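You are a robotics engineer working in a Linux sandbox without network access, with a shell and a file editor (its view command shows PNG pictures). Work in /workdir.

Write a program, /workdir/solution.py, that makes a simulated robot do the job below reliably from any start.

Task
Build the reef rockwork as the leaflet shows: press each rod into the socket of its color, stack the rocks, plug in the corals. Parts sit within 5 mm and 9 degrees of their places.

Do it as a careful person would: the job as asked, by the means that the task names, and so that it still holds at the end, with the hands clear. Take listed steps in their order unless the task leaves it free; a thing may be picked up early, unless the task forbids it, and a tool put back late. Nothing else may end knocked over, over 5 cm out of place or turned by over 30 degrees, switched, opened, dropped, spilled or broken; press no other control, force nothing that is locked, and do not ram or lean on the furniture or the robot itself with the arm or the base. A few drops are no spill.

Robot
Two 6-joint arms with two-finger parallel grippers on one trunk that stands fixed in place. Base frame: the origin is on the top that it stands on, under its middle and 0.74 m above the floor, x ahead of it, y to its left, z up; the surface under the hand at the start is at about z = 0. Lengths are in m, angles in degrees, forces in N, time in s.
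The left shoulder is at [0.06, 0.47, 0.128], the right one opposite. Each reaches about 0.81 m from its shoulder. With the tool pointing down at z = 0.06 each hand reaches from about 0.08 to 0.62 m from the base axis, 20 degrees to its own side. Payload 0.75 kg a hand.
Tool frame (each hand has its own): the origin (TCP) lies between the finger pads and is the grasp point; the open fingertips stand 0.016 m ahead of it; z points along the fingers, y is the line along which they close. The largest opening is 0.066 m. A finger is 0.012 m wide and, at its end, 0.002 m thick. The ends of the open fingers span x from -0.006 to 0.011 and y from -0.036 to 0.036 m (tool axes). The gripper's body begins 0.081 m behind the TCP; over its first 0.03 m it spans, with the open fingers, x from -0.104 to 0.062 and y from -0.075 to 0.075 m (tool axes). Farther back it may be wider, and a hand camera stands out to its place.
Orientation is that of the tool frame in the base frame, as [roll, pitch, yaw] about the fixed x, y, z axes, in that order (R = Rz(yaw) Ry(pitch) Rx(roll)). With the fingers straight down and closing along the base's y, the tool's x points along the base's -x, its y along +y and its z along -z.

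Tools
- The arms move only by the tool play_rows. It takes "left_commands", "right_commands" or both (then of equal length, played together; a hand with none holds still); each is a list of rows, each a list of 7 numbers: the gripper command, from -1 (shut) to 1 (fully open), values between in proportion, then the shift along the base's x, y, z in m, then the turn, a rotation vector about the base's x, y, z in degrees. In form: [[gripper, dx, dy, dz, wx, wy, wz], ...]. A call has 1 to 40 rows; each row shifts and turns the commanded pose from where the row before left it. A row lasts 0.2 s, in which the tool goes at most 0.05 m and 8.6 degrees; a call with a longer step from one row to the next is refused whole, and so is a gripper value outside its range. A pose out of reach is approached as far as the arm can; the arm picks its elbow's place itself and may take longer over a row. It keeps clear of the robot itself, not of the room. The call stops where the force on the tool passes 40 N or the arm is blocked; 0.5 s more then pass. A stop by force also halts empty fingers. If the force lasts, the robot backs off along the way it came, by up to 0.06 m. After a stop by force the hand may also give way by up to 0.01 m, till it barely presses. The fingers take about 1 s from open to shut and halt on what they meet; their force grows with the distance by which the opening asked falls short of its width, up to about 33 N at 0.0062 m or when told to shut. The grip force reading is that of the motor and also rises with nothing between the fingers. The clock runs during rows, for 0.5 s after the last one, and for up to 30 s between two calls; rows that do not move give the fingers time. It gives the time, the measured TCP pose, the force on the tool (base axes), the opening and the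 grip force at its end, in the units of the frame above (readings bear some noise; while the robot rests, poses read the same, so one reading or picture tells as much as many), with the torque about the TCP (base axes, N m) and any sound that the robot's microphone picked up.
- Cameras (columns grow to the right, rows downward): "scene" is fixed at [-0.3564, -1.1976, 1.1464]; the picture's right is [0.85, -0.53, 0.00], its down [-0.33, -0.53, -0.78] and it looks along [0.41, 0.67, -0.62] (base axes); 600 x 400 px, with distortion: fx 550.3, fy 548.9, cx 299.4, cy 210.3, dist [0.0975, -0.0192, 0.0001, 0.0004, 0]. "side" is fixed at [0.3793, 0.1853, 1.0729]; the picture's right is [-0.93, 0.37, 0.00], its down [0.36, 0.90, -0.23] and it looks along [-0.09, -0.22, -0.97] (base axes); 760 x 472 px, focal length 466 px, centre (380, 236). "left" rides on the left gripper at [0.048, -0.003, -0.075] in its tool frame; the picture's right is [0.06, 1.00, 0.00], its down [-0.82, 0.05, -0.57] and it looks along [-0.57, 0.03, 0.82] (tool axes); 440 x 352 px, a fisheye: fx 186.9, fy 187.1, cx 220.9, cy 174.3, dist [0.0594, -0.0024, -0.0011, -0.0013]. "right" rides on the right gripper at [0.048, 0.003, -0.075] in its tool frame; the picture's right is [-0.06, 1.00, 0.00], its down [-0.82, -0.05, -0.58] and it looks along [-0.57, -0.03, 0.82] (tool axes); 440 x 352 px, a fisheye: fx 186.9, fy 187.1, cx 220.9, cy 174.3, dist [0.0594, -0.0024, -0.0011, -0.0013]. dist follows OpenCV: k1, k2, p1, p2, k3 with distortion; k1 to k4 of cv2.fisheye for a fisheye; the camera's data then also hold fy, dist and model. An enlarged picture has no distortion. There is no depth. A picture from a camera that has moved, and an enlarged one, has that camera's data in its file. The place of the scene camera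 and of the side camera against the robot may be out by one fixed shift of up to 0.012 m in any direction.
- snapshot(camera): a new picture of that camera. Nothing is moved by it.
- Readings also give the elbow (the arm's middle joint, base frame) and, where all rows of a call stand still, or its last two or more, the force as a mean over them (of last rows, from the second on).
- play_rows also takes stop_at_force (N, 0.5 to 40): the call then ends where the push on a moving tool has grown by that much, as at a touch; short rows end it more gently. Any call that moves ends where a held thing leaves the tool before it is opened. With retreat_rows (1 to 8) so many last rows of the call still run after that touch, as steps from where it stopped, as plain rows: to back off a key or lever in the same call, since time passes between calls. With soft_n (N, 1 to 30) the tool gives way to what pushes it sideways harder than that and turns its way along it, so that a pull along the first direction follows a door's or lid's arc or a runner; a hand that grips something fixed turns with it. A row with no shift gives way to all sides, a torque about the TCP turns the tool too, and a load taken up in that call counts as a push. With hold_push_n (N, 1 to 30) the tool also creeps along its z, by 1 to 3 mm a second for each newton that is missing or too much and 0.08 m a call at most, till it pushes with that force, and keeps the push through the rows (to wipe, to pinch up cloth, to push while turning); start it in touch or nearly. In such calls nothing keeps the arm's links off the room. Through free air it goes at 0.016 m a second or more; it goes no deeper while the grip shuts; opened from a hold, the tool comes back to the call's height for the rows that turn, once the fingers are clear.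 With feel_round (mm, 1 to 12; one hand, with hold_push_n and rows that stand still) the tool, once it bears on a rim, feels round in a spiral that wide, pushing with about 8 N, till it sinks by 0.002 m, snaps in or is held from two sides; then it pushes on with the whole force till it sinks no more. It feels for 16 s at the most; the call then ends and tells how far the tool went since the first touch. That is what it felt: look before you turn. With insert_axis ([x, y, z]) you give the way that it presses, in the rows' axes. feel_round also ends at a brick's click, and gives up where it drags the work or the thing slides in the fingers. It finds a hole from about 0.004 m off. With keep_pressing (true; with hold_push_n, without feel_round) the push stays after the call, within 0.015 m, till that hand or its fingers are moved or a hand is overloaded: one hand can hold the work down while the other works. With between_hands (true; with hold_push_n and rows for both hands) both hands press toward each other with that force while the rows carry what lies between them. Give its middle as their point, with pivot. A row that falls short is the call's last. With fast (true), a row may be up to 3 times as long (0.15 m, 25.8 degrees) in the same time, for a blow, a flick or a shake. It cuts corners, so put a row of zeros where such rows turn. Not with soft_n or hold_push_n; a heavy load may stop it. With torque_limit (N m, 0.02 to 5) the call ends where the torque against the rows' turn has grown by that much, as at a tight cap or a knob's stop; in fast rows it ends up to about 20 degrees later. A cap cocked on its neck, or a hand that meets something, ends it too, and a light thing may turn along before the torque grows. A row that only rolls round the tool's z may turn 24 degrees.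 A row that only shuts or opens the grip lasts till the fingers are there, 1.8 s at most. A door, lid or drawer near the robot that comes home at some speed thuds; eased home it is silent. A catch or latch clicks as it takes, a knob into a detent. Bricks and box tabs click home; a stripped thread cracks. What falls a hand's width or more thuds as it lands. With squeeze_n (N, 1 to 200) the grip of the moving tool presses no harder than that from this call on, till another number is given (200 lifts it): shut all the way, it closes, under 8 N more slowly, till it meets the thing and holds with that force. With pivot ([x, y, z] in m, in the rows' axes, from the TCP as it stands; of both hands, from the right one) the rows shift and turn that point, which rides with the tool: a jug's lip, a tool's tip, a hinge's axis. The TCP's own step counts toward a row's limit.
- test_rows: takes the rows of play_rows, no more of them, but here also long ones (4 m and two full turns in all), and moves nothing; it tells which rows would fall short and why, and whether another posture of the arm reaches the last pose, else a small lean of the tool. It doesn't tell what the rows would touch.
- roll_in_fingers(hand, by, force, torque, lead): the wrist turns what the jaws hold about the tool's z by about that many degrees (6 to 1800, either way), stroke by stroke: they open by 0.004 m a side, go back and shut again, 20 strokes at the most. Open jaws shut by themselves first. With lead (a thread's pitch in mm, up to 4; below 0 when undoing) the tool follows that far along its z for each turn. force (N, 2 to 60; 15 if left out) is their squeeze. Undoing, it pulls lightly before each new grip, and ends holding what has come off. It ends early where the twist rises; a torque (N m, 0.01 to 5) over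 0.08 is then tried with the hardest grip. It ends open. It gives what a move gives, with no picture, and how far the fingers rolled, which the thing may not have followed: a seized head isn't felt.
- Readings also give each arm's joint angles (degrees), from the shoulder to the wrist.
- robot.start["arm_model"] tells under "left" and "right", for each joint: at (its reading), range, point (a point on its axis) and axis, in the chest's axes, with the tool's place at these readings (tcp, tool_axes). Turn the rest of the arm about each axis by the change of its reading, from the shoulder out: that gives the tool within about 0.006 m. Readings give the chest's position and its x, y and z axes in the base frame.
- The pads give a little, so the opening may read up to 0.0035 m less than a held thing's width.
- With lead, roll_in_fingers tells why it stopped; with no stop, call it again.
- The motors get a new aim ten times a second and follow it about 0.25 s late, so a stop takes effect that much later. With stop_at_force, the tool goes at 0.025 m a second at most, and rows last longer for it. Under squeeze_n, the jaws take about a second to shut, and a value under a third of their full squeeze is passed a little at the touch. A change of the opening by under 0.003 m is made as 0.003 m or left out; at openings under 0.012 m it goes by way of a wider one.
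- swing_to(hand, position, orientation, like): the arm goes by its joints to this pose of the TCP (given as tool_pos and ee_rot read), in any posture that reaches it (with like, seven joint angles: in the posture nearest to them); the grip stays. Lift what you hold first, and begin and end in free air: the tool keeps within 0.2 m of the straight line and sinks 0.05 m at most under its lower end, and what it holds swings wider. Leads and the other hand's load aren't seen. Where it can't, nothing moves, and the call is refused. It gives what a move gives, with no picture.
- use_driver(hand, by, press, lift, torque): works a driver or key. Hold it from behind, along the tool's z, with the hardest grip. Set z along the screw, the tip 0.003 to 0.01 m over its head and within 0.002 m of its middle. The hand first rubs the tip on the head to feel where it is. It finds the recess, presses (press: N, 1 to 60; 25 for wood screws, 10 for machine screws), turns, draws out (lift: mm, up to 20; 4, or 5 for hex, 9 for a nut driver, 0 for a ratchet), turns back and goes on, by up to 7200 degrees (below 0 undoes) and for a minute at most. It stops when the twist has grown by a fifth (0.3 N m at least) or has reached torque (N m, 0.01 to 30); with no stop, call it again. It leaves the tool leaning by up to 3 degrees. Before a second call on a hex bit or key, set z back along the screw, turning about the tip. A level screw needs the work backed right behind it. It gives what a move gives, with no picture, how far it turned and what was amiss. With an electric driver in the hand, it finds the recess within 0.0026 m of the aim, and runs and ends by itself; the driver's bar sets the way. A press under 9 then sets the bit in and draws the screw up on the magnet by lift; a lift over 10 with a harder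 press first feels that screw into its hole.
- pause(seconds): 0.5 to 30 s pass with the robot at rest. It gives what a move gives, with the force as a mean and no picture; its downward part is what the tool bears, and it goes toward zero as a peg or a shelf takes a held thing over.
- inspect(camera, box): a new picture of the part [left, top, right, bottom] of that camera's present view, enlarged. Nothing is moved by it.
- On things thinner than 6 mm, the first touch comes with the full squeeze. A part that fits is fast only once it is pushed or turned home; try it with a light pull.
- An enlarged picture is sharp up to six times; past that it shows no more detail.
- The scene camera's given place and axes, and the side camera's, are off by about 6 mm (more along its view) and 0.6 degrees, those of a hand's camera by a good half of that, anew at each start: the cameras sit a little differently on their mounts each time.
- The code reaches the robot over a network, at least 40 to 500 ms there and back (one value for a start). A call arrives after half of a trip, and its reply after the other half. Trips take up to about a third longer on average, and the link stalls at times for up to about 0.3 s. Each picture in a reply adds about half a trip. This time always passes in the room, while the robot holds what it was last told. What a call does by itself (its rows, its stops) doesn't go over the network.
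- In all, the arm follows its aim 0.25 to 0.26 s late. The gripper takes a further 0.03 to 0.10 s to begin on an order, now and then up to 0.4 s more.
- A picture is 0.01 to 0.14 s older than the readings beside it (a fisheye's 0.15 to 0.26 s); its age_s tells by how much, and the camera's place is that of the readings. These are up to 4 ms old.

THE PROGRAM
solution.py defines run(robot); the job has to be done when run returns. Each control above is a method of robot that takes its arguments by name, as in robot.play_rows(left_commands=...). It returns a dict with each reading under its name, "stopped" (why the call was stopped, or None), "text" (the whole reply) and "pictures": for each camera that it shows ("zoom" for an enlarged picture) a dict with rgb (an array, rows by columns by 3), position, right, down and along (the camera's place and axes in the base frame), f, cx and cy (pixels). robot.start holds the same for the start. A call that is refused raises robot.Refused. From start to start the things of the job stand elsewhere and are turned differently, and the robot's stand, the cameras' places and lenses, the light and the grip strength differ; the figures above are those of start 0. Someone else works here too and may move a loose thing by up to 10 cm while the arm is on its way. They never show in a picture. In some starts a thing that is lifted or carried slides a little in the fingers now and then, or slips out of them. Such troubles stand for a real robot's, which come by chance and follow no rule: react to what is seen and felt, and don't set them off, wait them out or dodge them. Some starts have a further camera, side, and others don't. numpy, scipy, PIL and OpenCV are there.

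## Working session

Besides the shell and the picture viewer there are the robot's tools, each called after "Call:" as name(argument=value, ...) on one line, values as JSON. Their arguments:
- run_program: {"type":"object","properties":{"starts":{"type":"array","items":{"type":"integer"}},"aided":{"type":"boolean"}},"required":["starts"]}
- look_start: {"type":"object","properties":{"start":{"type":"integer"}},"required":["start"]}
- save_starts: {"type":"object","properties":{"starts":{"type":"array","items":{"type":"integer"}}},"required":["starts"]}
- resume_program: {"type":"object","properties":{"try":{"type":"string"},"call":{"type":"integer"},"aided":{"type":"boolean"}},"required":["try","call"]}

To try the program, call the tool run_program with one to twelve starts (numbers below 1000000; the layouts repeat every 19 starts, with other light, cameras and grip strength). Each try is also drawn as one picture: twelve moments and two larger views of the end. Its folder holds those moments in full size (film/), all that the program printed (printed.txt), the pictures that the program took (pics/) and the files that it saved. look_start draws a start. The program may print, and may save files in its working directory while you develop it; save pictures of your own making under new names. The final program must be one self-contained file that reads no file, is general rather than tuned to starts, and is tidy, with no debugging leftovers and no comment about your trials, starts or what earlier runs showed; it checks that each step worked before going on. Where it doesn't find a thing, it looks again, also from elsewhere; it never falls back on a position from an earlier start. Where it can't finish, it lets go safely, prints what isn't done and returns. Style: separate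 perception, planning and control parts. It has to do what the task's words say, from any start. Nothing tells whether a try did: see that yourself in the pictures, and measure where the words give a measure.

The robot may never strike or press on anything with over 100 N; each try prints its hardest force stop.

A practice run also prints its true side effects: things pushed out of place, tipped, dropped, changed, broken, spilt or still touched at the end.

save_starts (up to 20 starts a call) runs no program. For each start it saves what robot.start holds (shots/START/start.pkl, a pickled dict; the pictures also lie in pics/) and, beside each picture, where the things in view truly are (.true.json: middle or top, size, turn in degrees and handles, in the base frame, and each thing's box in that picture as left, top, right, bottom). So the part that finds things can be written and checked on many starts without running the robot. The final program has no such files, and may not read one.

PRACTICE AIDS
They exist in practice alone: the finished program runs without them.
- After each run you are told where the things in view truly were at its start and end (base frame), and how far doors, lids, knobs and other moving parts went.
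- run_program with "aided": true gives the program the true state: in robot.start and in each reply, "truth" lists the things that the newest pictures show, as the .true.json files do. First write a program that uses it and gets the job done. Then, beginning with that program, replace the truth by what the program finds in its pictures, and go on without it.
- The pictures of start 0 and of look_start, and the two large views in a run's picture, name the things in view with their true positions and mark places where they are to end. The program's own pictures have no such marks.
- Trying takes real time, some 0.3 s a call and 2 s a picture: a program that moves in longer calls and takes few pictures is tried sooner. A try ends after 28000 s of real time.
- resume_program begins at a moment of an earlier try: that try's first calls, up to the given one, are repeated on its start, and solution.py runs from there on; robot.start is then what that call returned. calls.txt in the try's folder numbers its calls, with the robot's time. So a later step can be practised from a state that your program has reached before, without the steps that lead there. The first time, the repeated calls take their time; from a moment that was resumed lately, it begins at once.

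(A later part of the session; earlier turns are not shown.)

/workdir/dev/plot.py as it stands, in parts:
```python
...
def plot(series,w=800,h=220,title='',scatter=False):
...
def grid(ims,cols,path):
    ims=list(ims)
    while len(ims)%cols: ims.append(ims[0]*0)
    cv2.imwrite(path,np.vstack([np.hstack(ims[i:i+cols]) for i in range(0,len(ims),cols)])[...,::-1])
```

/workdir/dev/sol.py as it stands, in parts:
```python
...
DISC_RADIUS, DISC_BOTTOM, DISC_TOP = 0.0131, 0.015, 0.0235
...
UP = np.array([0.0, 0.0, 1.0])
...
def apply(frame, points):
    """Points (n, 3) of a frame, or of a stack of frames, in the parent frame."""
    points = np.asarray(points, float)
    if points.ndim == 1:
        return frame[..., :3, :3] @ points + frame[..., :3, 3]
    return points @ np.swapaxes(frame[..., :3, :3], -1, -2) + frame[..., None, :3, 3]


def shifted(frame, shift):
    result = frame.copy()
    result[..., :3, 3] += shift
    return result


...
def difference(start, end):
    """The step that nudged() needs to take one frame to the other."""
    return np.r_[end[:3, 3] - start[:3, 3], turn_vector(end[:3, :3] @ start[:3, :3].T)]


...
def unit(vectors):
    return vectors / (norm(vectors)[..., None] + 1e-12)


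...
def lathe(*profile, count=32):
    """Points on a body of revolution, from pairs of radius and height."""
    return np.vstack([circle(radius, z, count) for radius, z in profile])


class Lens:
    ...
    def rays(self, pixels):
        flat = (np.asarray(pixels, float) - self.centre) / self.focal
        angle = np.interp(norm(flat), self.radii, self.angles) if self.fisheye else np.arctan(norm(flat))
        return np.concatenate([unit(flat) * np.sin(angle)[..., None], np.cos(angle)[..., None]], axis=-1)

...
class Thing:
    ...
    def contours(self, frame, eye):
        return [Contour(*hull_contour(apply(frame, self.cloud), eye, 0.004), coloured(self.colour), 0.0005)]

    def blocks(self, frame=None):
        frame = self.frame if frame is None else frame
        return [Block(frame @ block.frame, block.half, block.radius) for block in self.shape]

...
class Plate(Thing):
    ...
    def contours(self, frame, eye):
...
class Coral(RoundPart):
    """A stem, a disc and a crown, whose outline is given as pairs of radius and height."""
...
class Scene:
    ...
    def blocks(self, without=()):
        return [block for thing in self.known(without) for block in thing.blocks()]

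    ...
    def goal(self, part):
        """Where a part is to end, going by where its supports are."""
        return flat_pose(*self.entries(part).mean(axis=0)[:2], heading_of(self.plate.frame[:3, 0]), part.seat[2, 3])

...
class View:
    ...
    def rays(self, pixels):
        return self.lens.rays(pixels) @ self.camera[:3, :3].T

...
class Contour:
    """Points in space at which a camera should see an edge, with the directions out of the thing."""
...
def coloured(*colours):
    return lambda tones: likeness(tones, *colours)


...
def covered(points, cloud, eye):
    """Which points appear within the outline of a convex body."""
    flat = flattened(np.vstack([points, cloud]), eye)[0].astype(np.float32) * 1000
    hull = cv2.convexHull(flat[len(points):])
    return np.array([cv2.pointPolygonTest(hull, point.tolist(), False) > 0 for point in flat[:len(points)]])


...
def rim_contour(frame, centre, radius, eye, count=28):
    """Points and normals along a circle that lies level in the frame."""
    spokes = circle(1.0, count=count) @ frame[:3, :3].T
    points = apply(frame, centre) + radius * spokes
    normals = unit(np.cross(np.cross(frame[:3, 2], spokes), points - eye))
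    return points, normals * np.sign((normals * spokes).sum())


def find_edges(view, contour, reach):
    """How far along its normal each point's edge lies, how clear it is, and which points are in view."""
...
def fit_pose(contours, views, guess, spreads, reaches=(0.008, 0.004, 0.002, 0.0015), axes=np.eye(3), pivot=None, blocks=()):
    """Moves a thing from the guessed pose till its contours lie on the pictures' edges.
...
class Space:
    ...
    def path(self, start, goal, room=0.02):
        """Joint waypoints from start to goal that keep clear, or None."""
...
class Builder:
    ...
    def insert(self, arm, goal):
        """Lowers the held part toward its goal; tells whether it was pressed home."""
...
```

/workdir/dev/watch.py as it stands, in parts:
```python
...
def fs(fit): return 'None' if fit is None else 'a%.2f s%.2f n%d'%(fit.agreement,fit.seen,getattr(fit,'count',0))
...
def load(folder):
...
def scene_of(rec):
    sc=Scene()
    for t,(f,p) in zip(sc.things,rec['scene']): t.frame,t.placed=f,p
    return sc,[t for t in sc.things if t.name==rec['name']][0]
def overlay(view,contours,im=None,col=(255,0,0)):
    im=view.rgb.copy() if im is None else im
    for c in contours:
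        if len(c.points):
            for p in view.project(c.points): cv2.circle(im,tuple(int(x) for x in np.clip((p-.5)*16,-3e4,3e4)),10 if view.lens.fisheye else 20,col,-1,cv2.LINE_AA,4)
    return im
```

```bash
cd /workdir && cat /tmp/ov.py; grep -n "built orange polyp" runs/023_start1022/trace.txt | head; cat dev/src/35_contour.py
```

```text
import sys; sys.path.insert(0,'/workdir/dev')
from watch import *
import plot
# usage: folder kind:name:n ...
L=load(sys.argv[1]); ims=[]
for a in sys.argv[2:]:
    kind,name,n=a.split(':')
    r=[r for r in L['fits'] if r['kind']==kind and r['name'].startswith(name) and r['n']==int(n)][0]
    sc,t=scene_of(r)
    for v in L['V'][r['views']][:4]:
        im=v.rgb.copy()
        if r['guess'] is not None and kind!='held': im=overlay(v,t.contours(r['guess'],v.eye),im,(0,0,255))
        if r['fit']: im=overlay(v,t.contours(r['fit'].frame,v.eye),im)
        if v.lens.fisheye: im=im[:,44:396]
        ims.append(cv2.resize(im,(440,440),interpolation=cv2.INTER_AREA))
plot.grid(ims,min(len(ims),3) if len(ims)!=4 else 2,'/tmp/a.png')
222: 559  954  built orange polyp coral a0.39 s0.94 n135 d [-0.  -2.7  6.4] err [ 4.9 -3.8  6.4] tilt 0/0 [143, 144]
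249: 697 1197  built orange polyp coral a0.75 s0.28 n264 d [-0.2 -3.3  6.7] err [ 4.6 -4.5  6.7] tilt 0/0 [189, 190, 191, 192, 193, 194, 195, 196, 197, 198, 199, 200]
# =============================================================================
# Perception: fitting a thing's contours to pictures
# =============================================================================

@dataclass
class Contour:
    """Points in space at which a camera should see an edge, with the directions out of the thing."""
    points: np.ndarray
    normals: np.ndarray
    inside: object        # maps tones along the normals to how much they look like the inside
    spread: float         # how exactly the model describes the edge
    reach: float = 1.0    # the farthest that the edge is sought

    def past(self, blocks, eye):
        """The part of it that the blocks do not hide."""
        free = np.ones(len(self.points), bool)
        for block in blocks:
            free &= ~block.hides(self.points + 0.001 * self.normals, eye)
        return Contour(self.points[free], self.normals[free], self.inside, self.spread, self.reach)


def coloured(*colours):
    return lambda tones: likeness(tones, *colours)


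def dark(tones):
    brightness = np.exp(tones[..., 2])
    surround = np.percentile(brightness[:, -8:], 60)
    return np.clip(1.25 - 1.25 * brightness / surround, 0.0, 1.0)


def flattened(cloud, eye):
    """The points as seen from the eye, and their mean distance."""
    ahead = unit(unit(cloud - eye).mean(axis=0))
    across = unit(np.cross(ahead, np.eye(3)[np.argmin(np.abs(ahead))]))
    local = (cloud - eye) @ np.c_[across, np.cross(ahead, across), ahead]
    return local[:, :2] / np.maximum(local[:, 2:], 1e-3), local[:, 2].mean()


def hull_contour(cloud, eye, spacing=0.002):
    """Points and normals along the outline of a convex body, given as a cloud of points."""
    flat, distance = flattened(cloud, eye)
    order = cv2.convexHull(flat.astype(np.float32) * 1000, returnPoints=False)[:, 0]
    order = np.r_[order, order[0]]
    run = np.r_[0.0, np.cumsum(norm(np.diff(flat[order], axis=0)))] * distance
    stations = np.linspace(0.0, run[-1], int(run[-1] / spacing) + 4, endpoint=False)
    return loop_contour(np.column_stack([np.interp(stations, run, cloud[order, k]) for k in range(3)]), eye)


def covered(points, cloud, eye):
    """Which points appear within the outline of a convex body."""
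    flat = flattened(np.vstack([points, cloud]), eye)[0].astype(np.float32) * 1000
    hull = cv2.convexHull(flat[len(points):])
    return np.array([cv2.pointPolygonTest(hull, point.tolist(), False) > 0 for point in flat[:len(points)]])


def outermost(cloud, eye, count):
    """Numbers of the points of a densely sampled, star-shaped body that lie on its outline."""
    flat = flattened(cloud, eye)[0]
    flat -= flat.mean(axis=0)
    flat = flat @ np.linalg.cholesky(np.linalg.inv(flat.T @ flat))
    sectors = np.floor((heading_of(flat) / (2 * np.pi) % 1.0) * count)
    order = np.lexsort((norm(flat), sectors))
    return order[np.r_[np.diff(sectors[order]) > 0, True]]


def loop_contour(points, eye):
    """The points of a closed outline with their normals."""
    rays = unit(points - eye)
    normals = unit(np.cross(gaussian_filter1d(rays, 1.2, axis=0, order=1, mode="wrap"), rays))
    return points, normals * np.sign(((points - points.mean(axis=0)) * normals).sum())


def rim_contour(frame, centre, radius, eye, count=28):
    """Points and normals along a circle that lies level in the frame."""
    spokes = circle(1.0, count=count) @ frame[:3, :3].T
    points = apply(frame, centre) + radius * spokes
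    normals = unit(np.cross(np.cross(frame[:3, 2], spokes), points - eye))
    return points, normals * np.sign((normals * spokes).sum())


def find_edges(view, contour, reach):
    """How far along its normal each point's edge lies, how clear it is, and which points are in view."""
    steps = np.linspace(-1.5, 1.5, 49) * reach
    pixels = view.project(contour.points[:, None] + contour.normals[:, None] * steps[:, None])
    shown = view.shows(pixels)
    tones = view.sample(view.tones, pixels)
    means = uniform_filter1d(np.dstack([np.where(shown, contour.inside(tones), 0.0), tones]), 7, axis=1)
    places = np.arange(8, 41)
    inner, outer = means[:, places - 5], means[:, places + 5]
    # An edge is where the thing's colour ends or, before a background of a like colour, where the tone jumps.
    jump = np.clip(norm((inner - outer)[..., 1:] / (0.07, 0.07, 0.25)) - 0.6, 0.0, 1.0)
    drop = inner[..., 0] - outer[..., 0] * (1 - 0.6 * jump * (shown[:, places - 8] & shown[:, places + 8]))
    drop *= shown[:, places - 3] & shown[:, places + 3]
    rough = np.argmax(drop * (1 - 0.3 * (steps[places] / reach) ** 2), axis=1)
    rows = np.arange(len(rough))
    change = norm(gaussian_filter1d(view.sample(view.rgb, pixels), 2.0, axis=1, order=1))
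    near = np.exp(-0.5 * ((np.arange(49) - places[rough][:, None]) / 6.0) ** 2)
    peak = np.clip(np.argmax(change * near * shown, axis=1), 3, 45)
    for _ in range(3):
        peak = np.clip(peak + np.argmax(change[rows[:, None], peak[:, None] + (-1, 0, 1)], axis=1) - 1, 1, 47)
    before, top, after = (change[rows, peak + k] for k in (-1, 0, 1))
    part = np.clip(0.5 * (before - after) / np.minimum(before - 2 * top + after, -1e-6), -1.0, 1.0)
    return steps[peak] + part * (steps[1] - steps[0]), np.clip(drop[rows, rough], 0, 1), shown[:, 20:29].all(axis=1)


@dataclass
class Fit:
    frame: np.ndarray
    agreement: float  # share of the visible contour that lies on an edge
    seen: float       # share of the contour that is in view
    count: int        # of its points in view
    misfit: float     # mean distance of the contour from the edges


def fit_pose(contours, views, guess, spreads, reaches=(0.008, 0.004, 0.002, 0.0015), axes=np.eye(3), pivot=None, blocks=()):
    """Moves a thing from the guessed pose till its contours lie on the pictures' edges.

    contours(frame, eye) lists them. The spreads say how far the pose may differ from the guess,
    along and about the axes through the pivot. The blocks may hide some of the thing.
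    """
    pivot = guess[:3, 3] if pivot is None else pivot
    basis = np.kron(np.eye(2), axes) * spreads
    state = np.zeros(6)
    for reach in np.repeat(reaches, 2):
        step = basis @ state
        frame, rows = nudged(guess, step, pivot), []
        for view in views:
            sought = max(reach, 2.2 * view.grain(frame[:3, 3]))
            for contour in contours(frame, view.eye):
                if len(contour.points) == 0:
                    continue
                offsets, clarity, shown = find_edges(view, contour, min(sought, contour.reach))
                for block in (*blocks, *view.screens):
                    shown &= ~block.hides(contour.points + 0.001 * contour.normals, view.eye)
                slopes = np.c_[contour.normals, np.cross(contour.points - pivot - step[:3], contour.normals)]
                spread = np.full(len(offsets), max(contour.spread, sought / 5))
                rows.append(np.c_[slopes @ basis, offsets, spread, clarity * shown, shown])
        rows = np.vstack(rows)
        slopes, (offsets, spread, clarity, shown) = rows[:, :6], rows[:, 6:].T
        trust, change = np.clip(2.5 * clarity - 0.3, 0.0, 1.0), np.zeros(6)
        for width in (6.0, 3.0, 2.0, 2.0):
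            # Neighbouring points err alike, so each counts for less than a measurement of its own.
            weights = 0.3 * trust / spread ** 2 / (1 + ((offsets - slopes @ change) / (width * spread)) ** 2) ** 2
            change = np.linalg.solve(np.eye(6) + slopes.T * weights @ slopes, slopes.T * weights @ offsets - state)
        state = state + change
    misses = np.where(trust > 0.3, np.abs(offsets - slopes @ change), np.inf)
    count = max(shown.sum(), 1.0)
    return Fit(nudged(guess, basis @ state, pivot), (shown * (misses < 2.5 * spread)).sum() / count,
               shown.mean(), int(shown.sum()), (shown * np.minimum(misses, 0.0015)).sum() / count)
```

```bash
cd /workdir && sed -n 214,226p runs/023_start1022/trace.txt | cut -c1-420; python3 /tmp/ov.py 023_start1022 "built:orange polyp:559"
```

```text
 525  908  close a0.94 s1.00 n71 d [-0.3 -0.1 -0.6] err [ 5.7  2.  -1.2] tilt 0/0 138
 527  912  settle [ 0.8  0.7 -0.5]
 531  917  held a0.97 s0.47 n35 gap 24.2 d [ 0.2 -0.6  0.1] [ 0.1  0.1 -0. ] err [ 6.4  1.7 -1.9] tilt 1/0 139
 535  925  plate a0.96 s0.19 n248 err [ 6.7 -0.6  0. ] tilt 0/0 yaw 0 [140, 141]
 535  925  built long arch rock a0.92 s0.46 n153 d [-0.1  0.1  0.3] err [ 6.  -0.8  0.6] tilt 0/0 yaw 0 [140, 141]
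 537  928  held a0.97 s0.47 n35 gap 24.2 d [ 0.4 -0.6  0. ] [0.  0.2 0. ] err [ 7.4 -1.5 -1.2] tilt 0/1 142
 538  930  settle [ 0.5  0.6 -0.9]
 554  948  down [ 0.5  0.6 18.1] 0:1(0.3 0.4 14.5) 0:2(0.4 -0.1 11.1) 0:6(0.7 -0.3 8.4) 0:8(0.9 -0.6 7.9) 5:5(1.0 -0.6 7.7) 10:8(0.6 0.3 4.2) 5:7(0.6 0.1 1.2) 0:8(0.6 -0.1 0.9) 5:6(0.7 -0.2 0.9) 10:12(0.4 0.1 -1.2) 10:17(0.4 0.1 -1.2) 15:23(0.7 0.0 -1.4) 20:24(0.7 0.0 -1.5) 25:31(0.6 0.3 -2.1) 30:37(0.6 0.2 -2.2) 0:5(0.6 0.1 -2.3)
 559  954  built orange polyp coral a0.39 s0.94 n135 d [-0.  -2.7  6.4] err [ 4.9 -3.8  6.4] tilt 0/0 [143, 144]
 559  954 PRINT orange polyp coral: it is not where it was put
 562  960 == orange polyp coral real 1276
 562  960  carry right pitch 20 roll 0  1s
 568  975  track orange polyp coral a0.42 s0.94 n135 d [ 3.1 -0.6  1.8] err [ 8.  -1.7  1.8] tilt 0/0 [145, 146]
```

View /tmp/a.png

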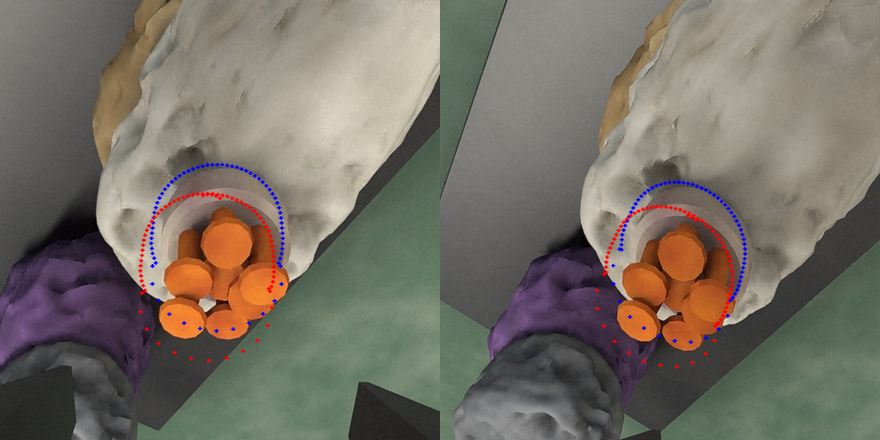

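```bash
cd /workdir && cat > /tmp/s15.py <<'E'
import sys; sys.path.insert(0,'/workdir/dev')
from watch import *
import glob,os
cands={'old':((0.0105, DISC_TOP), (0.0125, 0.033), (0.008, 0.038)),'a':((0.009, DISC_TOP), (0.0135, 0.035), (0.011, 0.038)),'b':((0.009, DISC_TOP), (0.013, 0.036), (0.011, 0.039)),'c':((0.009, DISC_TOP), (0.0125, 0.034), (0.010, 0.038))}
for f in ['022_start19','023_start1022','023_start1024','022_start334']:
    L=load(f)
    for r in L['fits']:
        if r['kind']=='built' and 'coral' in r['name'] and len(r['views'])<4:
            sc,t=scene_of(r); V=L['V'][r['views']]; out=[]
            hiding=sc.blocks([t])
            for reaches in ((0.002,.0015),(.006,.003,.002,.0015)):
                play=.003; fit=fit_pose(t.contours,V,r['guess'],(play,play,play,8*play,8*play,30*play),reaches,blocks=hiding); out.append('%s %s'%(fs(fit),difference(r['guess'],fit.frame)[:3]*1e3))
            if 'polyp' in t.name:
                for k,c in cands.items():
                    t.crown=lathe(*c,count=16); o=[]
                    for v in V:
                        c=t.contours(r['guess'],v.eye)[2]; off,cl,sh=find_edges(v,c,.003); o+=list(off[(cl>.4)&sh])
                    out.append('%s %.1f %.1f'%(k,np.median(o)*1e3,np.percentile(o,75)*1e3))
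            print(f[4:],t.name[:5],r['n'],*out)
    del L
E
python3 /tmp/s15.py
```

```text
start19 teal  516 a0.86 s1.00 n147 [ 1.8  1.1 -0.7] a0.86 s1.00 n147 [ 1.8  1.1 -0.7]
start19 orang 560 a0.87 s1.00 n134 [ 0.6 -0.5  2.4] a0.84 s1.00 n135 [ 0.6 -0.5  2.4] old 0.6 1.5 a -0.1 1.0 b 0.1 1.0 c 0.4 1.2
start19 orang 583 a0.80 s0.98 n133 [-1.8  0.9  0.6] a0.80 s0.98 n133 [-1.8  0.9  0.6] old 0.2 0.8 a -1.8 -0.7 b -2.2 -0.3 c -1.1 0.2
start19 green 646 a0.97 s0.74 n119 [-0.9  0.7  0.2] a0.97 s0.74 n119 [-0.9  0.7  0.2]
start19 green 667 a0.97 s1.00 n137 [-0.  -1.  -0.4] a0.97 s1.00 n137 [-0.  -1.  -0.4]
start1022 teal  517 a0.76 s0.94 n153 [-0.3  0.6 -0.9] a0.76 s0.94 n153 [-0.3  0.6 -1. ]
start1022 orang 559 a0.59 s0.45 n61 [ 1.8  0.5 -0.4] a0.59 s0.99 n135 [ 1.9  0.4 -0.7] old 0.3 1.4 a -1.1 -0.2 b -1.3 -0.1 c 0.0 1.0
start1024 teal  634 a0.75 s1.00 n148 [ 1.9 -0.  -0.6] a0.80 s0.69 n102 [ 2.   0.2 -0.8]
start1024 orang 691 a0.40 s1.00 n133 [-1.2  0.2  6.2] a0.57 s1.00 n134 [-0.5  2.6  4.2] old 0.3 1.1 a -1.1 0.3 b -1.8 0.2 c -0.6 0.7
start1024 orang 713 a0.82 s0.42 n57 [ 1.9 -0.3 -2.5] a0.81 s0.42 n57 [ 2.8 -1.9 -1.8] old -0.6 1.4 a -1.4 -0.0 b -1.0 -0.1 c -0.9 0.4
start1024 green 761 a0.79 s0.90 n130 [-0.3  0.4  0.7] a0.78 s0.90 n130 [-0.3  0.4  0.7]
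start1024 teal  765 a0.86 s1.00 n147 [-1.8  0.3  3.7] a0.85 s1.00 n147 [-1.8  0.3  3.7]
start1024 orang 765 a0.75 s0.43 n61 [-0.1 -0.2  0.3] a0.71 s0.94 n137 [-1.4  3.2  3.2] old 1.0 1.8 a 0.4 1.7 b 0.4 1.9 c 0.8 1.6
start1024 green 765 a0.51 s0.74 n115 [1.  2.2 2.2] a0.89 s0.75 n117 [0.3 0.9 9. ]
```

```bash
cd /workdir && for f in 022_start19 023_start1022 023_start1024; do echo $f; awk '/== teal/{p=1} p' runs/$f/trace.txt | grep -E "==|check|down|SLID|PRINT|END.*coral" | sed -E 's/\((-?[0-9.]+) (-?[0-9.]+) (-?[0-9.]+)\)/@\3/g' | cut -c1-260; done; sed -n 1,92p dev/src/30_view.py
```

```text
022_start19
 472  780 == teal staghorn coral real 922
 511  840  down [-0.4  0.  18.8] 0:2@15.4 0:0@11.7 0:7@9.9 0:8@9.9 5:5@9.6 10:9@7.9 10:10@5.0 10:11@3.3 10:11@1.5 10:13@0.1 10:16@0.0 15:19@0.1 20:26@-0.0 25:31@-0.1 30:36@-0.2 0:5@-0.0
 516  846  check True 0.3 -0.8 0.3 TRUE [-0.2 -1.7  0.5] t0
 516  846 == orange polyp coral real 1027
 555  903  down [ 0.   0.7 19.7] 0:1@16.3 0:1@13.3 0:5@9.6 0:7@8.0 0:7@7.6 5:6@7.0 10:10@1.3 5:13@1.3 10:15@1.3 15:19@1.3 20:25@1.2 25:32@1.1 30:39@1.0 0:-0@1.5
 560  909  check False 0.1 3.5 0.2 TRUE [-1.1 -0.3  4. ] t1
 560  909 == orange polyp coral real 1131
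 578  944  down [0.4 0.2 3.1] 0:7@2.3 5:8@0.3 5:10@0.0 10:14@0.0 15:19@-0.1 20:24@-0.1 25:30@-0.1 30:33@-0.1 0:1@-0.1
 583  952  check True 1.1 0.6 0.4 TRUE [-1.4  0.7  1. ] t1
 583  952 == green brain coral real 1203
 612 1010  down [-0.4  0.8 18.6] 0:2@14.8 0:5@14.7 5:5@14.4 10:8@14.3 0:-0@14.3
 612 1010 PRINT green brain coral: it does not go in
 641 1049  down [-0.3  1.  20.9] 0:2@17.4 0:2@14.1 0:2@13.2 0:2@13.1 5:6@8.5 0:3@8.5 5:5@8.5 10:10@8.1 15:11@4.8 10:12@1.3 5:9@1.0 10:13@0.1 10:14@0.1 15:17@-0.6 20:21@-2.9 20:22@-3.0 25:29@-3.2 0:-1@-2.6
 646 1055  check True 0.3 0.2 0.5 TRUE [-0.3  1.9  0.5] t0
 646 1055 == green brain coral real 1380
 662 1087  down [-0.1 -0.2  0.2] 0:8@0.2 5:7@0.3 10:9@0.1 15:15@-0.2 20:19@-0.3 25:25@-0.5 30:25@-0.7 0:0@-0.6
 667 1094  check True 0.2 -0.4 0.0 TRUE [-0.3  1.9  0.5] t0
 668 1100 END teal staghorn coral [ 0.4 -0.4  0.5] t0
 668 1100 END orange polyp coral [-1.4  0.7  1. ] t1
 668 1100 END green brain coral [-0.3  1.9  0.5] t0
023_start1022
 471  811 == teal staghorn coral real 983
 512  882  down [-1.2  0.8 19.8] 0:1@16.6 0:1@14.6 0:2@11.7 0:2@10.8 0:2@10.5 5:7@9.5 5:8@9.4 10:9@1.1 5:9@-0.0 5:7@-0.0 10:14@-0.1 15:17@-0.2 20:22@-0.2 25:28@-0.4 30:33@-0.6 0:0@-0.4
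 517  889  check True 0.7 -1.0 0.6 TRUE [-0.   0.9  0.5] t0
 517  889 == orange polyp coral real 1133
 554  948  down [ 0.5  0.6 18.1] 0:1@14.5 0:2@11.1 0:6@8.4 0:8@7.9 5:5@7.7 10:8@4.2 5:7@1.2 0:8@0.9 5:6@0.9 10:12@-1.2 10:17@-1.2 15:23@-1.4 20:24@-1.5 25:31@-2.1 30:37@-2.2 0:5@-2.3
 559  954 PRINT orange polyp coral: it is not where it was put
 562  960 == orange polyp coral real 1276
 568  975 PRINT orange polyp coral: it is not where it was
 571  981 == orange polyp coral real 1296
 603 1038 PRINT orange polyp coral: it is not where it was
 606 1045 == orange polyp coral real 1361
 636 1096 PRINT orange polyp coral: it is not where it was
 639 1103 == orange polyp coral real 1423
 669 1153 PRINT orange polyp coral: it is not where it was
 672 1160 == orange polyp coral real 1487
 701 1208 PRINT orange polyp coral: it is not where it was
 704 1215 == orange polyp coral real 1548
 735 1270 PRINT orange polyp coral: it is not where it was
 738 1277 == orange polyp coral real 1615
 768 1329 PRINT orange polyp coral: it is not where it was
 771 1336 == orange polyp coral real 1678
 804 1392 PRINT orange polyp coral: it has moved
 807 1398 == orange polyp coral real 1745
 812 1405 PRINT orange polyp coral: it is not where it was
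 815 1412 == orange polyp coral real 1760
 845 1462 PRINT orange polyp coral: it is not where it was
 848 1470 == orange polyp coral real 1825
 879 1524 PRINT orange polyp coral: it has moved
 882 1530 PRINT Stopped: the orange polyp coral could not be put in
 886 1538 PRINT Not done: orange polyp coral, green brain coral.
 886 1538 END teal staghorn coral [-0.   0.9  0.5] t0
 886 1538 END orange polyp coral [-0.5  1.8  0. ] t0
 886 1538 END green brain coral [102.6 172.7 -88.5] t0
023_start1024
 586  955 == teal staghorn coral real 1194
 608  996  SLID
 629 1024  down [ 0.8 -0.3 19.5] 0:2@16.5 0:1@13.5 0:2@11.8 0:6@10.0 0:7@9.9 5:6@9.9 10:8@7.6 10:10@3.2 5:10@2.9 10:12@0.4 10:16@0.2 15:17@-0.7 15:19@-0.8 20:25@-1.0 25:29@-1.1 30:36@-1.1 0:3@-1.1
 634 1030  check True 2.0 -0.8 0.4 TRUE [-0.1 -0.6  0.5] t0
 634 1030 == orange polyp coral real 1333
 675 1093  down [-0.   0.1 18.3] 0:1@14.7 0:7@14.4 5:3@11.9 5:8@8.3 0:6@7.5 0:8@7.4 5:8@6.7 10:11@2.4 5:12@2.1 10:14@1.5 15:18@0.2 15:21@0.2 20:26@0.2 25:31@0.1 30:1@-0.1 0:-2@0.2
 676 1093  SLID
 686 1105  down [  0.9 -14.2   5.9] 0:-5@5.2 5:-1@5.1 10:2@2.9 10:5@2.8 15:9@1.1 15:15@0.8 20:19@0.3 25:24@0.2 30:32@0.2 0:-4@0.4
 691 1111  check False 0.8 2.3 0.3 TRUE [1.  2.2 0. ] t1
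 691 1111 == orange polyp coral real 1517
 708 1135  down [-0.1 -0.8  4.1] 0:10@3.8 5:5@3.8 10:10@3.7 15:15@3.6 20:15@-0.1 15:19@-0.8 20:25@-1.0 25:30@-1.1 30:34@-1.1 0:6@-1.1
 713 1141  check True 3.2 -2.1 0.3 TRUE [1.5 0.3 0. ] t0
 713 1141 == green brain coral real 1600
 756 1214  down [-1.8 -0.5 16. ] 0:5@14.8 0:6@12.8 0:5@12.8 5:8@12.6 10:9@9.6 5:9@7.7 5:10@7.7 10:12@2.3 5:8@2.3 10:13@2.2 15:19@-1.5 10:13@-1.5 15:20@-1.6 20:26@-1.7 25:28@-1.8 30:33@-1.8 0:2@-1.6
 761 1220  check True 0.5 0.7 0.1 TRUE [1.2 1.5 0.5] t1
 766 1234 PRINT The rockwork is built.
 766 1234 END teal staghorn coral [ 0.9 -0.4  0.5] t0
 766 1234 END orange polyp coral [1.5 0.3 0. ] t0
 766 1234 END green brain coral [1.2 1.5 0.5] t1
# =============================================================================
# Perception: pictures and colours
# =============================================================================

def tones_of(rgb):
    logs = np.log(np.asarray(rgb, np.float32) + 3.0)
    return np.stack([logs[..., 0] - logs[..., 1], logs[..., 2] - logs[..., 1], logs.mean(axis=-1)], axis=-1)


def tone_distance(tones, colour):
    """Squared distance from a colour, in its own spreads; shade and gloss change its saturation."""
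    hue, brightness = np.float32(TONES[colour][:2]), TONES[colour][2]
    strength = np.clip(tones[..., :2] @ hue / (hue @ hue), 0.6, 1.7)
    spread = 0.04 + 0.1 * norm(hue) * strength
    return ((((tones[..., :2] - strength[..., None] * hue) ** 2).sum(axis=-1)) / spread ** 2
            + ((tones[..., 2] - brightness) / 0.5) ** 2)


def likeness(tones, *colours):
    """From 0 to 1: how much more the tones look like one of the colours than like anything else."""
    own = sum(np.exp(-0.5 * tone_distance(tones, colour)) for colour in colours)
    rival = 0.0 if "table" in colours else np.exp(-0.5 * tone_distance(tones, "table"))
    return own / (own + rival + 0.01)


class View:
    """A hand camera's picture together with the arm's posture."""

    def __init__(self, picture, model, gap, screens=(), load=None):
        """The screens are blocks that were in the way; the load is a cloud of points in the tool frame."""
        self.rgb, self.lens, self.model = picture["rgb"], Lens(picture), model
        self.gap, self.screens, self.load = gap, screens, load
        self.motors = model.given.solve(camera_of(picture) @ inverse(model.given_mount))

    @property
    def camera(self):
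        return self.model.camera(self.motors)

    @property
    def eye(self):
        return self.camera[:3, 3]

    @property
    def tool(self):
        return self.model.forward(self.motors + self.model.offsets)

    @cached_property
    def tones(self):
        return tones_of(cv2.GaussianBlur(self.rgb, (0, 0), 0.6)) + self.model.cast

    @cached_property
    def clear(self):
        return self.model.clear_pixels(self.lens, self.gap, self.load)

    def silhouette(self, clouds):
        return self.lens.silhouette([apply(inverse(self.camera), cloud) for cloud in clouds])

    def project(self, points):
        return self.lens.project(apply(inverse(self.camera), points))

    def grain(self, point):
        """The size of a pixel at a point."""
        return norm(point - self.eye) / self.lens.focal[0]

    def rays(self, pixels):
        return self.lens.rays(pixels) @ self.camera[:3, :3].T

    def on_level(self, pixels, height):
        """Where the pixels' rays meet a horizontal plane."""
        rays = self.rays(pixels)
        return self.eye + rays * ((height - self.eye[2]) / np.minimum(rays[..., 2:], -1e-3))

    def sample(self, image, pixels):
        """Values of an image of this view at an (n, m, 2) array of pixels; zero outside it."""
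        pixels = np.clip(pixels - 0.5, -9, 9999).astype(np.float32)
        return cv2.remap(np.asarray(image, np.float32), pixels, None, cv2.INTER_LINEAR)

    def shows(self, pixels):
        return self.sample(self.clear, pixels) > 0.99


def colour_cast(views):
    """What brings the table's tone in one camera's pictures to its reference."""
    spots = np.stack(np.meshgrid(np.arange(0.1, 0.45, 0.01), np.arange(-0.55, 0.55, 0.01), [0.0]), -1)[:, :, 0]
    tones = []
    for view in views:
        pixels = view.project(spots)
        steep = norm(spots[..., :2] - view.eye[:2]) < 0.8 * view.eye[2]
        tones.append(tones_of(view.sample(view.rgb, pixels))[view.shows(pixels) & steep])
    tones = np.vstack(tones)
    greener = tones[:, :2].sum(axis=1) < np.percentile(tones[:, :2].sum(axis=1), 75)
    return np.float32(TONES["table"] - np.median(tones[greener], axis=0))
```

```bash
cd /workdir && cat > /tmp/s16.py <<'E'
import sys; sys.path.insert(0,'/workdir/dev')
from watch import *
import plot
old=Coral.contours
def new(self,frame,eye):
    cs=old(self,frame,eye)
    p,n=rim_contour(frame,UP*(DISC_TOP-RB),DISC_RADIUS-RB,eye,count=72)
    spokes=unit(p-apply(frame,UP*DISC_TOP)); rays=unit(eye-p)
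    ok=((spokes*rays).sum(1)>0.3)&(rays@frame[:3,2]>0.2)&~covered(p+.0007*n,apply(frame,self.crown),eye)
    return cs+[Contour(p[ok],n[ok],coloured('plug',self.colour),0.0003)]
RB=.0002
ims=[]
for f in ['022_start19','023_start1022','023_start1024']:
    L=load(f)
    for r in L['fits']:
        if r['kind'] in('built','track') and 'coral' in r['name'] and len(r['views'])<4 and (r['kind']=='built' or r['n'] in (568,)):
            sc,t=scene_of(r); V=L['V'][r['views']]; out=[]
            if 'polyp' in t.name: t.crown=lathe((0.0085, DISC_TOP), (0.013, 0.0345), (0.010, 0.038),count=16)
            hiding=sc.blocks([t]); goal=sc.goal(t)
            for fn in (old,new):
                Coral.contours=fn
                fits=[fit_pose(t.contours,V,shifted(goal,h*UP),(.001,.001,.002,.02,.02,0),(.002,.0015),blocks=hiding) for h in (0,.003,.006,.009)]
                fit=max(fits,key=lambda x:x.agreement)
                out.append('| %s %s'%(' '.join('%.2f@%.1f'%(x.agreement,(x.frame[2,3]-goal[2,3])*1e3) for x in fits),difference(goal,fit.frame)[:3]*1e3))
            print(f[9:],t.name[:5],r['n'],*out,'T%.1f'%((r['truth'][t.name]['centre'][2]-t.height/2-goal[2,3])*1e3))
            if 'polyp' in t.name: ims+=[cv2.resize(overlay(v,t.contours(fit.frame,v.eye)),(360,360),interpolation=cv2.INTER_AREA) for v in V]
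    del L
plot.grid(ims[:12],4,'/tmp/a.png')
E
python3 /tmp/s16.py
```

```text
19 teal  516 | 0.86@-0.7 0.85@-0.5 0.63@4.8 0.62@5.5 [ 0.2 -0.1 -0.7] | 0.88@-0.9 0.88@-0.6 0.52@4.8 0.51@5.5 [ 0.5  0.3 -0.9] T0.5
19 orang 560 | 0.85@2.9 0.85@3.6 0.85@4.0 0.59@9.6 [0.3 0.1 2.9] | 0.84@2.5 0.86@3.1 0.84@3.7 0.58@9.7 [0.4 0.1 3.1] T4.0
19 orang 583 | 0.81@0.4 0.80@0.7 0.40@6.5 0.31@13.2 [-0.9  0.2  0.4] | 0.73@0.3 0.43@5.9 0.42@7.0 0.32@9.0 [-0.7  0.1  0.3] T1.0
19 green 646 | 0.97@0.2 0.97@0.2 0.70@8.1 0.69@8.3 [ 0.2 -0.1  0.2] | 0.93@0.4 0.93@0.4 0.65@7.9 0.65@8.1 [ 0.4 -0.5  0.4] T0.5
19 green 667 | 0.97@-0.4 0.97@-0.2 0.85@7.5 0.86@7.7 [-0.1 -0.2 -0.4] | 0.94@-0.4 0.94@-0.2 0.77@7.4 0.78@7.8 [-0.1  0.1 -0.4] T0.5
1022 teal  517 | 0.73@-0.8 0.72@-0.6 0.55@5.2 0.57@5.7 [-0.4  0.5 -0.8] | 0.79@-1.1 0.76@-0.8 0.44@5.2 0.45@5.7 [-0.2  1.  -1.1] T0.5
1022 orang 559 | 0.63@-0.2 0.57@0.4 0.36@9.1 0.46@11.2 [ 1.6  0.5 -0.2] | 0.44@0.6 0.42@2.5 0.37@9.0 0.47@11.1 [ 0.1  0.2 11.1] T0.0
1022 orang 568 | 0.51@-1.0 0.30@0.9 0.26@5.2 0.33@13.5 [-0.3  0.4 -1. ] | 0.31@2.1 0.30@3.5 0.30@9.1 0.32@9.4 [0.4 0.6 9.4] T0.0
1024 teal  634 | 0.75@-0.3 0.74@-0.0 0.62@5.5 0.59@6.8 [ 1.6 -0.2 -0.3] | 0.79@-0.2 0.78@-0.0 0.50@5.5 0.49@6.9 [ 1.5 -0.2 -0.2] T0.5
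1024 orang 691 | 0.34@0.2 0.39@7.2 0.35@8.4 0.36@9.7 [-0.7  0.   7.2] | 0.42@-0.4 0.38@7.8 0.37@8.7 0.37@10.0 [ 0.1 -0.4 -0.4] T0.0
1024 orang 713 | 0.88@-2.4 0.60@5.1 0.56@6.4 0.56@8.9 [ 1.2  0.7 -2.4] | 0.76@-1.3 0.42@3.4 0.54@7.7 0.53@9.1 [ 1.9 -0.5 -1.3] T0.0
1024 green 761 | 0.78@0.7 0.78@1.0 0.76@7.5 0.78@7.9 [-0.2  0.3  0.7] | 0.77@0.9 0.78@1.2 0.79@1.6 0.68@7.8 [-0.5 -0.3  1.6] T0.5
1024 teal  765 | 0.86@2.8 0.84@3.1 0.85@3.4 0.84@3.7 [0.  0.3 2.8] | 0.70@0.5 0.69@0.7 0.72@1.1 0.75@2.6 [0.1 0.3 2.6] T0.5
1024 orang 765 | 0.69@0.2 0.72@2.1 0.70@2.7 0.71@3.4 [0.9 0.9 2.1] | 0.78@-3.6 0.62@3.5 0.62@4.0 0.58@7.2 [ 0.9 -0.2 -3.6] T0.0
1024 green 765 | 0.59@2.2 0.90@9.7 0.89@9.9 0.88@10.3 [-0.   1.   9.7] | 0.69@2.6 0.70@3.0 0.70@3.4 0.80@10.2 [-0.2  0.6 10.2] T0.5
```

View /tmp/a.png

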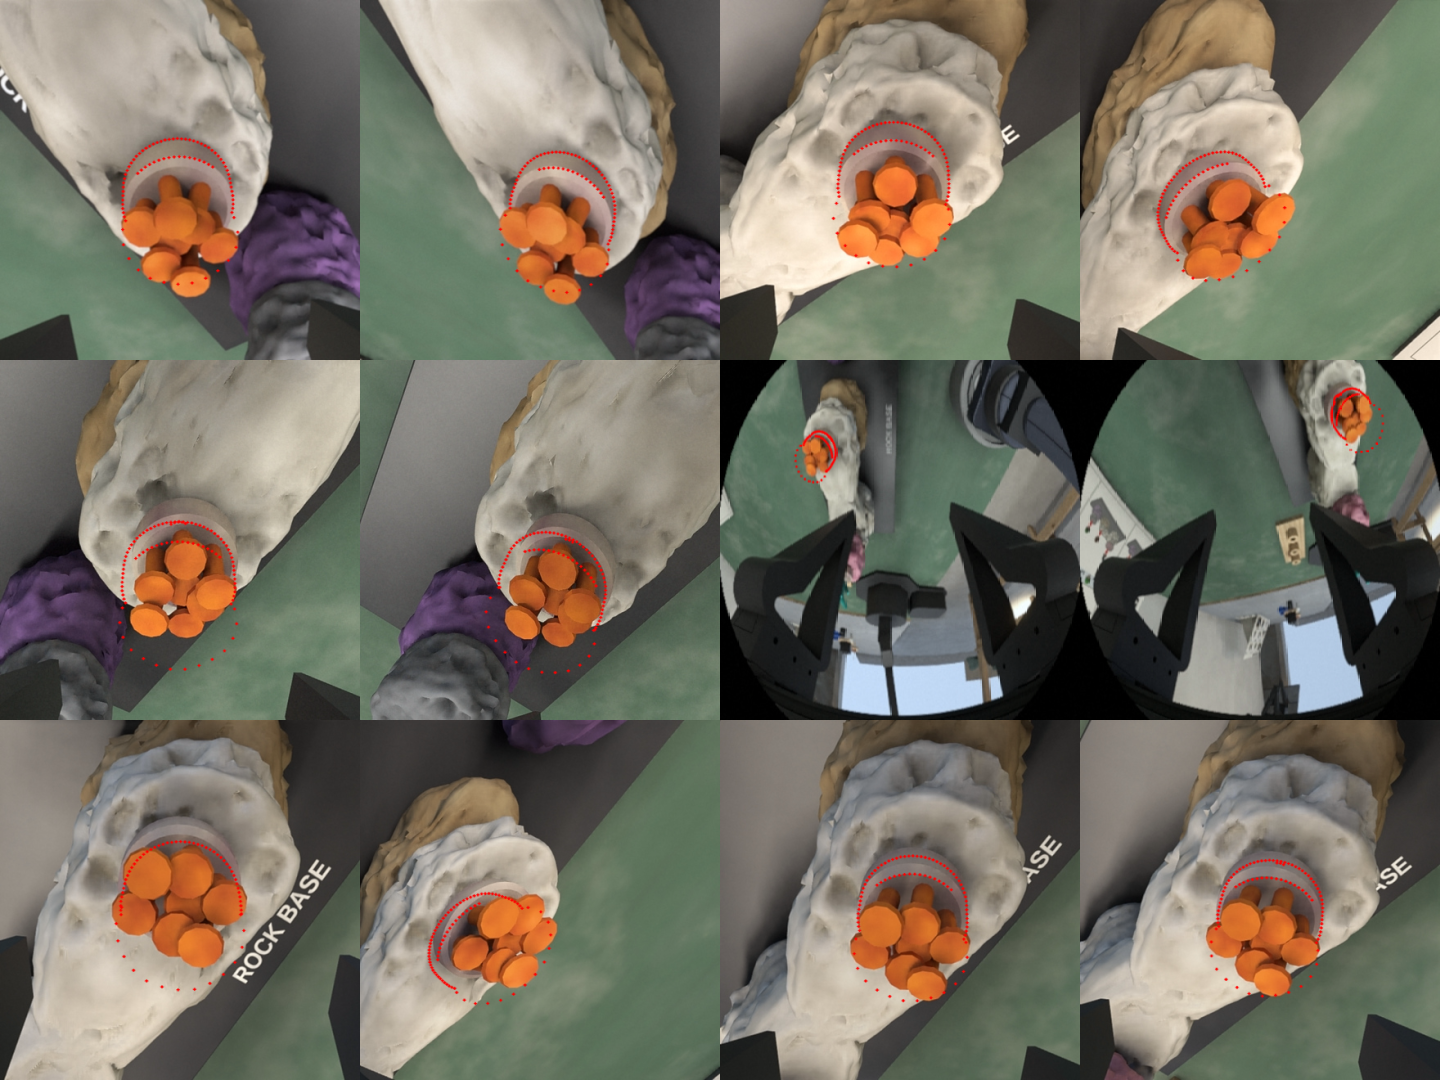

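```bash
cd /workdir && awk '/== orange polyp/{p=1} /== green brain/{p=0} p' runs/022_start19/trace.txt | cut -c1-330; for f in 022_start19 023_start1022 023_start1024; do awk '/== teal/{p=1} p' runs/$f/trace.txt | grep -E "close|held" | cut -c1-130 | head -12; done
```

```text
 516  846 == orange polyp coral real 1027
 516  846  carry right pitch 20 roll 0  1s
 521  855  track orange polyp coral a0.94 s1.00 n140 d [-0.  -0.1 -0.7] err [ 2.9 -0.8 -0.7] tilt 0/0 [130, 131]
 521  855  track holder a1.00 s0.08 n16 d [ 0.4 -1.1  0. ]  [130, 131]
 521  855  carry right pitch 20 roll 0  1s
 524  860  close a0.92 s1.00 n66 d [ 0.2 -0.1 -0.1] err [ 3.1 -0.9 -0.8] tilt 0/0 132
 526  863  settle [ 0.4 -0.3  1.4]
 531  870  held a0.97 s0.45 n34 gap 24.1 d [-0.2 -0.5 -0.2] [ 0.7  0.2 -0.2] err [ 3.1 -0.9 -0.5] tilt 1/2 133
 535  876  plate a0.89 s0.18 n227 err [ 2.2 -0.   0. ] tilt 0/0 yaw 0 [134, 135]
 535  876  built long arch rock a0.91 s0.45 n149 d [ 0.5 -0.3  0.1] err [ 3.6 -1.5 -1.9] tilt 0/0 yaw 1 [134, 135]
 537  879  held a1.00 s0.45 n34 gap 24.1 d [ 0.1 -0.1 -0.1] [ 0.3  0.1 -0.1] err [ 2.8 -0.7 -0.9] tilt 1/2 136
 541  886  settle [0.  0.7 0.7]
 555  903  down [ 0.   0.7 19.7] 0:1(-0.1 0.5 16.3) 0:1(-0.2 -0.4 13.3) 0:5(-0.4 -0.2 9.6) 0:7(0.3 0.1 8.0) 0:7(0.4 0.3 7.6) 5:6(0.3 0.2 7.0) 10:10(-0.1 -0.7 1.3) 5:13(-0.0 -0.6 1.3) 10:15(0.0 -0.6 1.3) 15:19(0.0 -0.6 1.3) 20:25(0.2 -0.7 1.2) 25:32(0.2 -0.7 1.1) 30:39(0.3 -0.8 1.0) 0:-0(0.1 -0.6 1.5)
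 560  909  plate a0.92 s0.17 n209 err [ 2.7 -0.5  0. ] tilt 0/0 yaw 0 [137, 138]
 560  909  built orange polyp coral a0.87 s1.00 n134 d [ 0.6 -0.5  2.5] err [ 3.  -1.  -0.5] tilt 0/1 [137, 138]
 560  909  check False 0.1 3.5 0.2 TRUE [-1.1 -0.3  4. ] t1
 560  909 == orange polyp coral real 1131
 560  909  carry left pitch 20 roll 0  1s
 564  923  close a0.84 s0.94 n67 d [-0.1  0.  -0.4] err [ 2.9 -0.9 -0.9] tilt 0/1 139
 567  928  settle [0.2 0.5 0.4]
 578  944  down [0.4 0.2 3.1] 0:7(0.7 0.0 2.3) 5:8(0.2 0.8 0.3) 5:10(0.2 0.8 0.0) 10:14(0.3 0.8 0.0) 15:19(0.2 0.9 -0.1) 20:24(0.2 0.9 -0.1) 25:30(0.2 1.0 -0.1) 30:33(0.2 1.1 -0.1) 0:1(-0.4 0.9 -0.1)
 583  952  plate a0.92 s0.13 n171 err [1.9 0.1 0. ] tilt 0/0 yaw 0 [140, 141]
 583  952  built orange polyp coral a0.79 s0.99 n133 d [-1.9  0.9  0.6] err [ 2.  -0.  -0.4] tilt 0/1 [140, 141]
 583  952  check True 1.1 0.6 0.4 TRUE [-1.4  0.7  1. ] t1
 480  798  close a0.89 s1.00 n76 d [-0.  -0.1  0.4] err [ 3.2 -0.8 -0.9] tilt 0/0 123
 486  808  held a0.90 s0.45 n40 gap 24.4 d [ 0.8 -0.1 -0.2] [-0.   0.2  0. ] err [ 2.9 -0.9 -0.6] tilt 1/1 124
 492  817  held a0.92 s0.44 n39 gap 24.4 d [ 0.2 -0.  -0.3] [ 0.1  0.3 -0. ] err [ 3.  -1.3 -0.3] tilt 1/1 127
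 524  860  close a0.92 s1.00 n66 d [ 0.2 -0.1 -0.1] err [ 3.1 -0.9 -0.8] tilt 0/0 132
 531  870  held a0.97 s0.45 n34 gap 24.1 d [-0.2 -0.5 -0.2] [ 0.7  0.2 -0.2] err [ 3.1 -0.9 -0.5] tilt 1/2 133
 537  879  held a1.00 s0.45 n34 gap 24.1 d [ 0.1 -0.1 -0.1] [ 0.3  0.1 -0.1] err [ 2.8 -0.7 -0.9] tilt 1/2 136
 564  923  close a0.84 s0.94 n67 d [-0.1  0.  -0.4] err [ 2.9 -0.9 -0.9] tilt 0/1 139
 592  978  close a0.99 s1.00 n89 d [-0.1  0.2  0.1] err [ 2.9 -0.6  1.7] tilt 100/102 144
 598  987  held a1.00 s0.61 n54 gap 24.1 d [ 1.1  0.4 -0.1] [-0.2  0.6  0.6] err [ 2.2 -0.1  2.2] tilt 102/100 145
 604  998  held a0.95 s0.60 n55 gap 24.1 d [ 0.4  0.  -1. ] [-0.1  0.4  0.2] err [ 4.7 -2.4  0.1] tilt 3/1 148
 619 1020  held a0.89 s0.60 n55 gap 24.1 d [ 0.3  0.  -0.7] [-0.   0.2  0. ] err [ 5.  -3.8  0.4] tilt 3/2 151
 649 1067  close a0.99 s0.92 n68 d [-0.5 -0.1 -0. ] err [ 3.  -0.6 -0.3] tilt 1/0 154
 479  832  close a0.87 s1.00 n87 d [ 0.3 -0.4  0.1] err [8.  0.1 0.4] tilt 0/0 129
 486  843  held a0.95 s0.56 n56 gap 24.0 d [ 0.5 -0.6 -1.4] [ 0.7  0.2 -0.5] err [8.1 0.  1.4] tilt 1/2 130
 492  854  held a0.95 s0.56 n57 gap 24.0 d [ 0.5 -0.6 -1.4] [ 0.8  0.2 -0.6] err [ 5.8 -1.9 -0.2] tilt 1/1 133
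 525  908  close a0.94 s1.00 n71 d [-0.3 -0.1 -0.6] err [ 5.7  2.  -1.2] tilt 0/0 138
 531  917  held a0.97 s0.47 n35 gap 24.2 d [ 0.2 -0.6  0.1] [ 0.1  0.1 -0. ] err [ 6.4  1.7 -1.9] tilt 1/0 139
 537  928  held a0.97 s0.47 n35 gap 24.2 d [ 0.4 -0.6  0. ] [0.  0.2 0. ] err [ 7.4 -1.5 -1.2] tilt 0/1 142
 804 1392  close a0.22 s1.00 n79 d [5.4 4.7 0.1] err [-154.   641.7  -76.5] tilt 55/0 245
 879 1524  close a0.21 s0.62 n56 d [-0.2  1.7 -0.4] err [ 46.2 357.4 -70.5] tilt 106/0 275
 594  976  close a0.97 s1.00 n74 d [-0.  -0.  -0.3] err [ 6.7 -4.6 -1.1] tilt 0/0 160
 602  988  held a0.92 s0.42 n37 gap 24.4 d [-0.2 -0.5 -0.2] [ 0.9 -0.3 -0.3] err [ 7.  -4.4 -0.6] tilt 2/2 161
 608  996  held a0.88 s0.46 n41 gap 24.4 d [ 0.2 -0.2 -0.9] [ 0.8  0.3 -0.3] err [ 7.7 -0.7 -0.1] tilt 1/1 164
 642 1047  close a0.94 s1.00 n68 d [ 0.4  3.1 -4.1] err [10.4  0.8  1. ] tilt 0/0 169
 649 1058  held a0.89 s0.48 n35 gap 24.8 d [-0.1  1.6  0.3] [ 0.5 -0.9 -0.2] err [10.3  1.   0.7] tilt 1/4 170
 655 1068  held a0.94 s0.49 n36 gap 24.8 d [0.3 0.9 0.3] [ 0.9 -0.3 -0.3] err [10.2 -0.7  0.3] tilt 1/3 173
 676 1093  held a0.69 s0.39 n26 gap 24.4 d [-17.7   0.2   0.4] [  0.  -21.7   0. ] err [ 12.  -11.9   3.5] tilt 21/4 174
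 693 1116  close a0.66 s1.00 n67 d [-0.3 -0.7  1.8] err [12.1 -4.5  4.1] tilt 0/1 177
 722 1162  close a0.91 s1.00 n75 d [ 2.6 -0.3 -5.6] err [ 5.9 -1.7  2.6] tilt 0/0 182
 729 1173  held a1.00 s0.59 n47 gap 23.8 d [0.6 0.4 0.5] [ 0.  -0.5 -0. ] err [ 7.  -2.2  1.7] tilt 0/0 183
 735 1185  held a0.96 s0.58 n47 gap 23.8 d [0.7 0.3 0.5] [-0.  -0.3  0. ] err [ 9.6 -4.6  3.1] tilt 0/0 186
```

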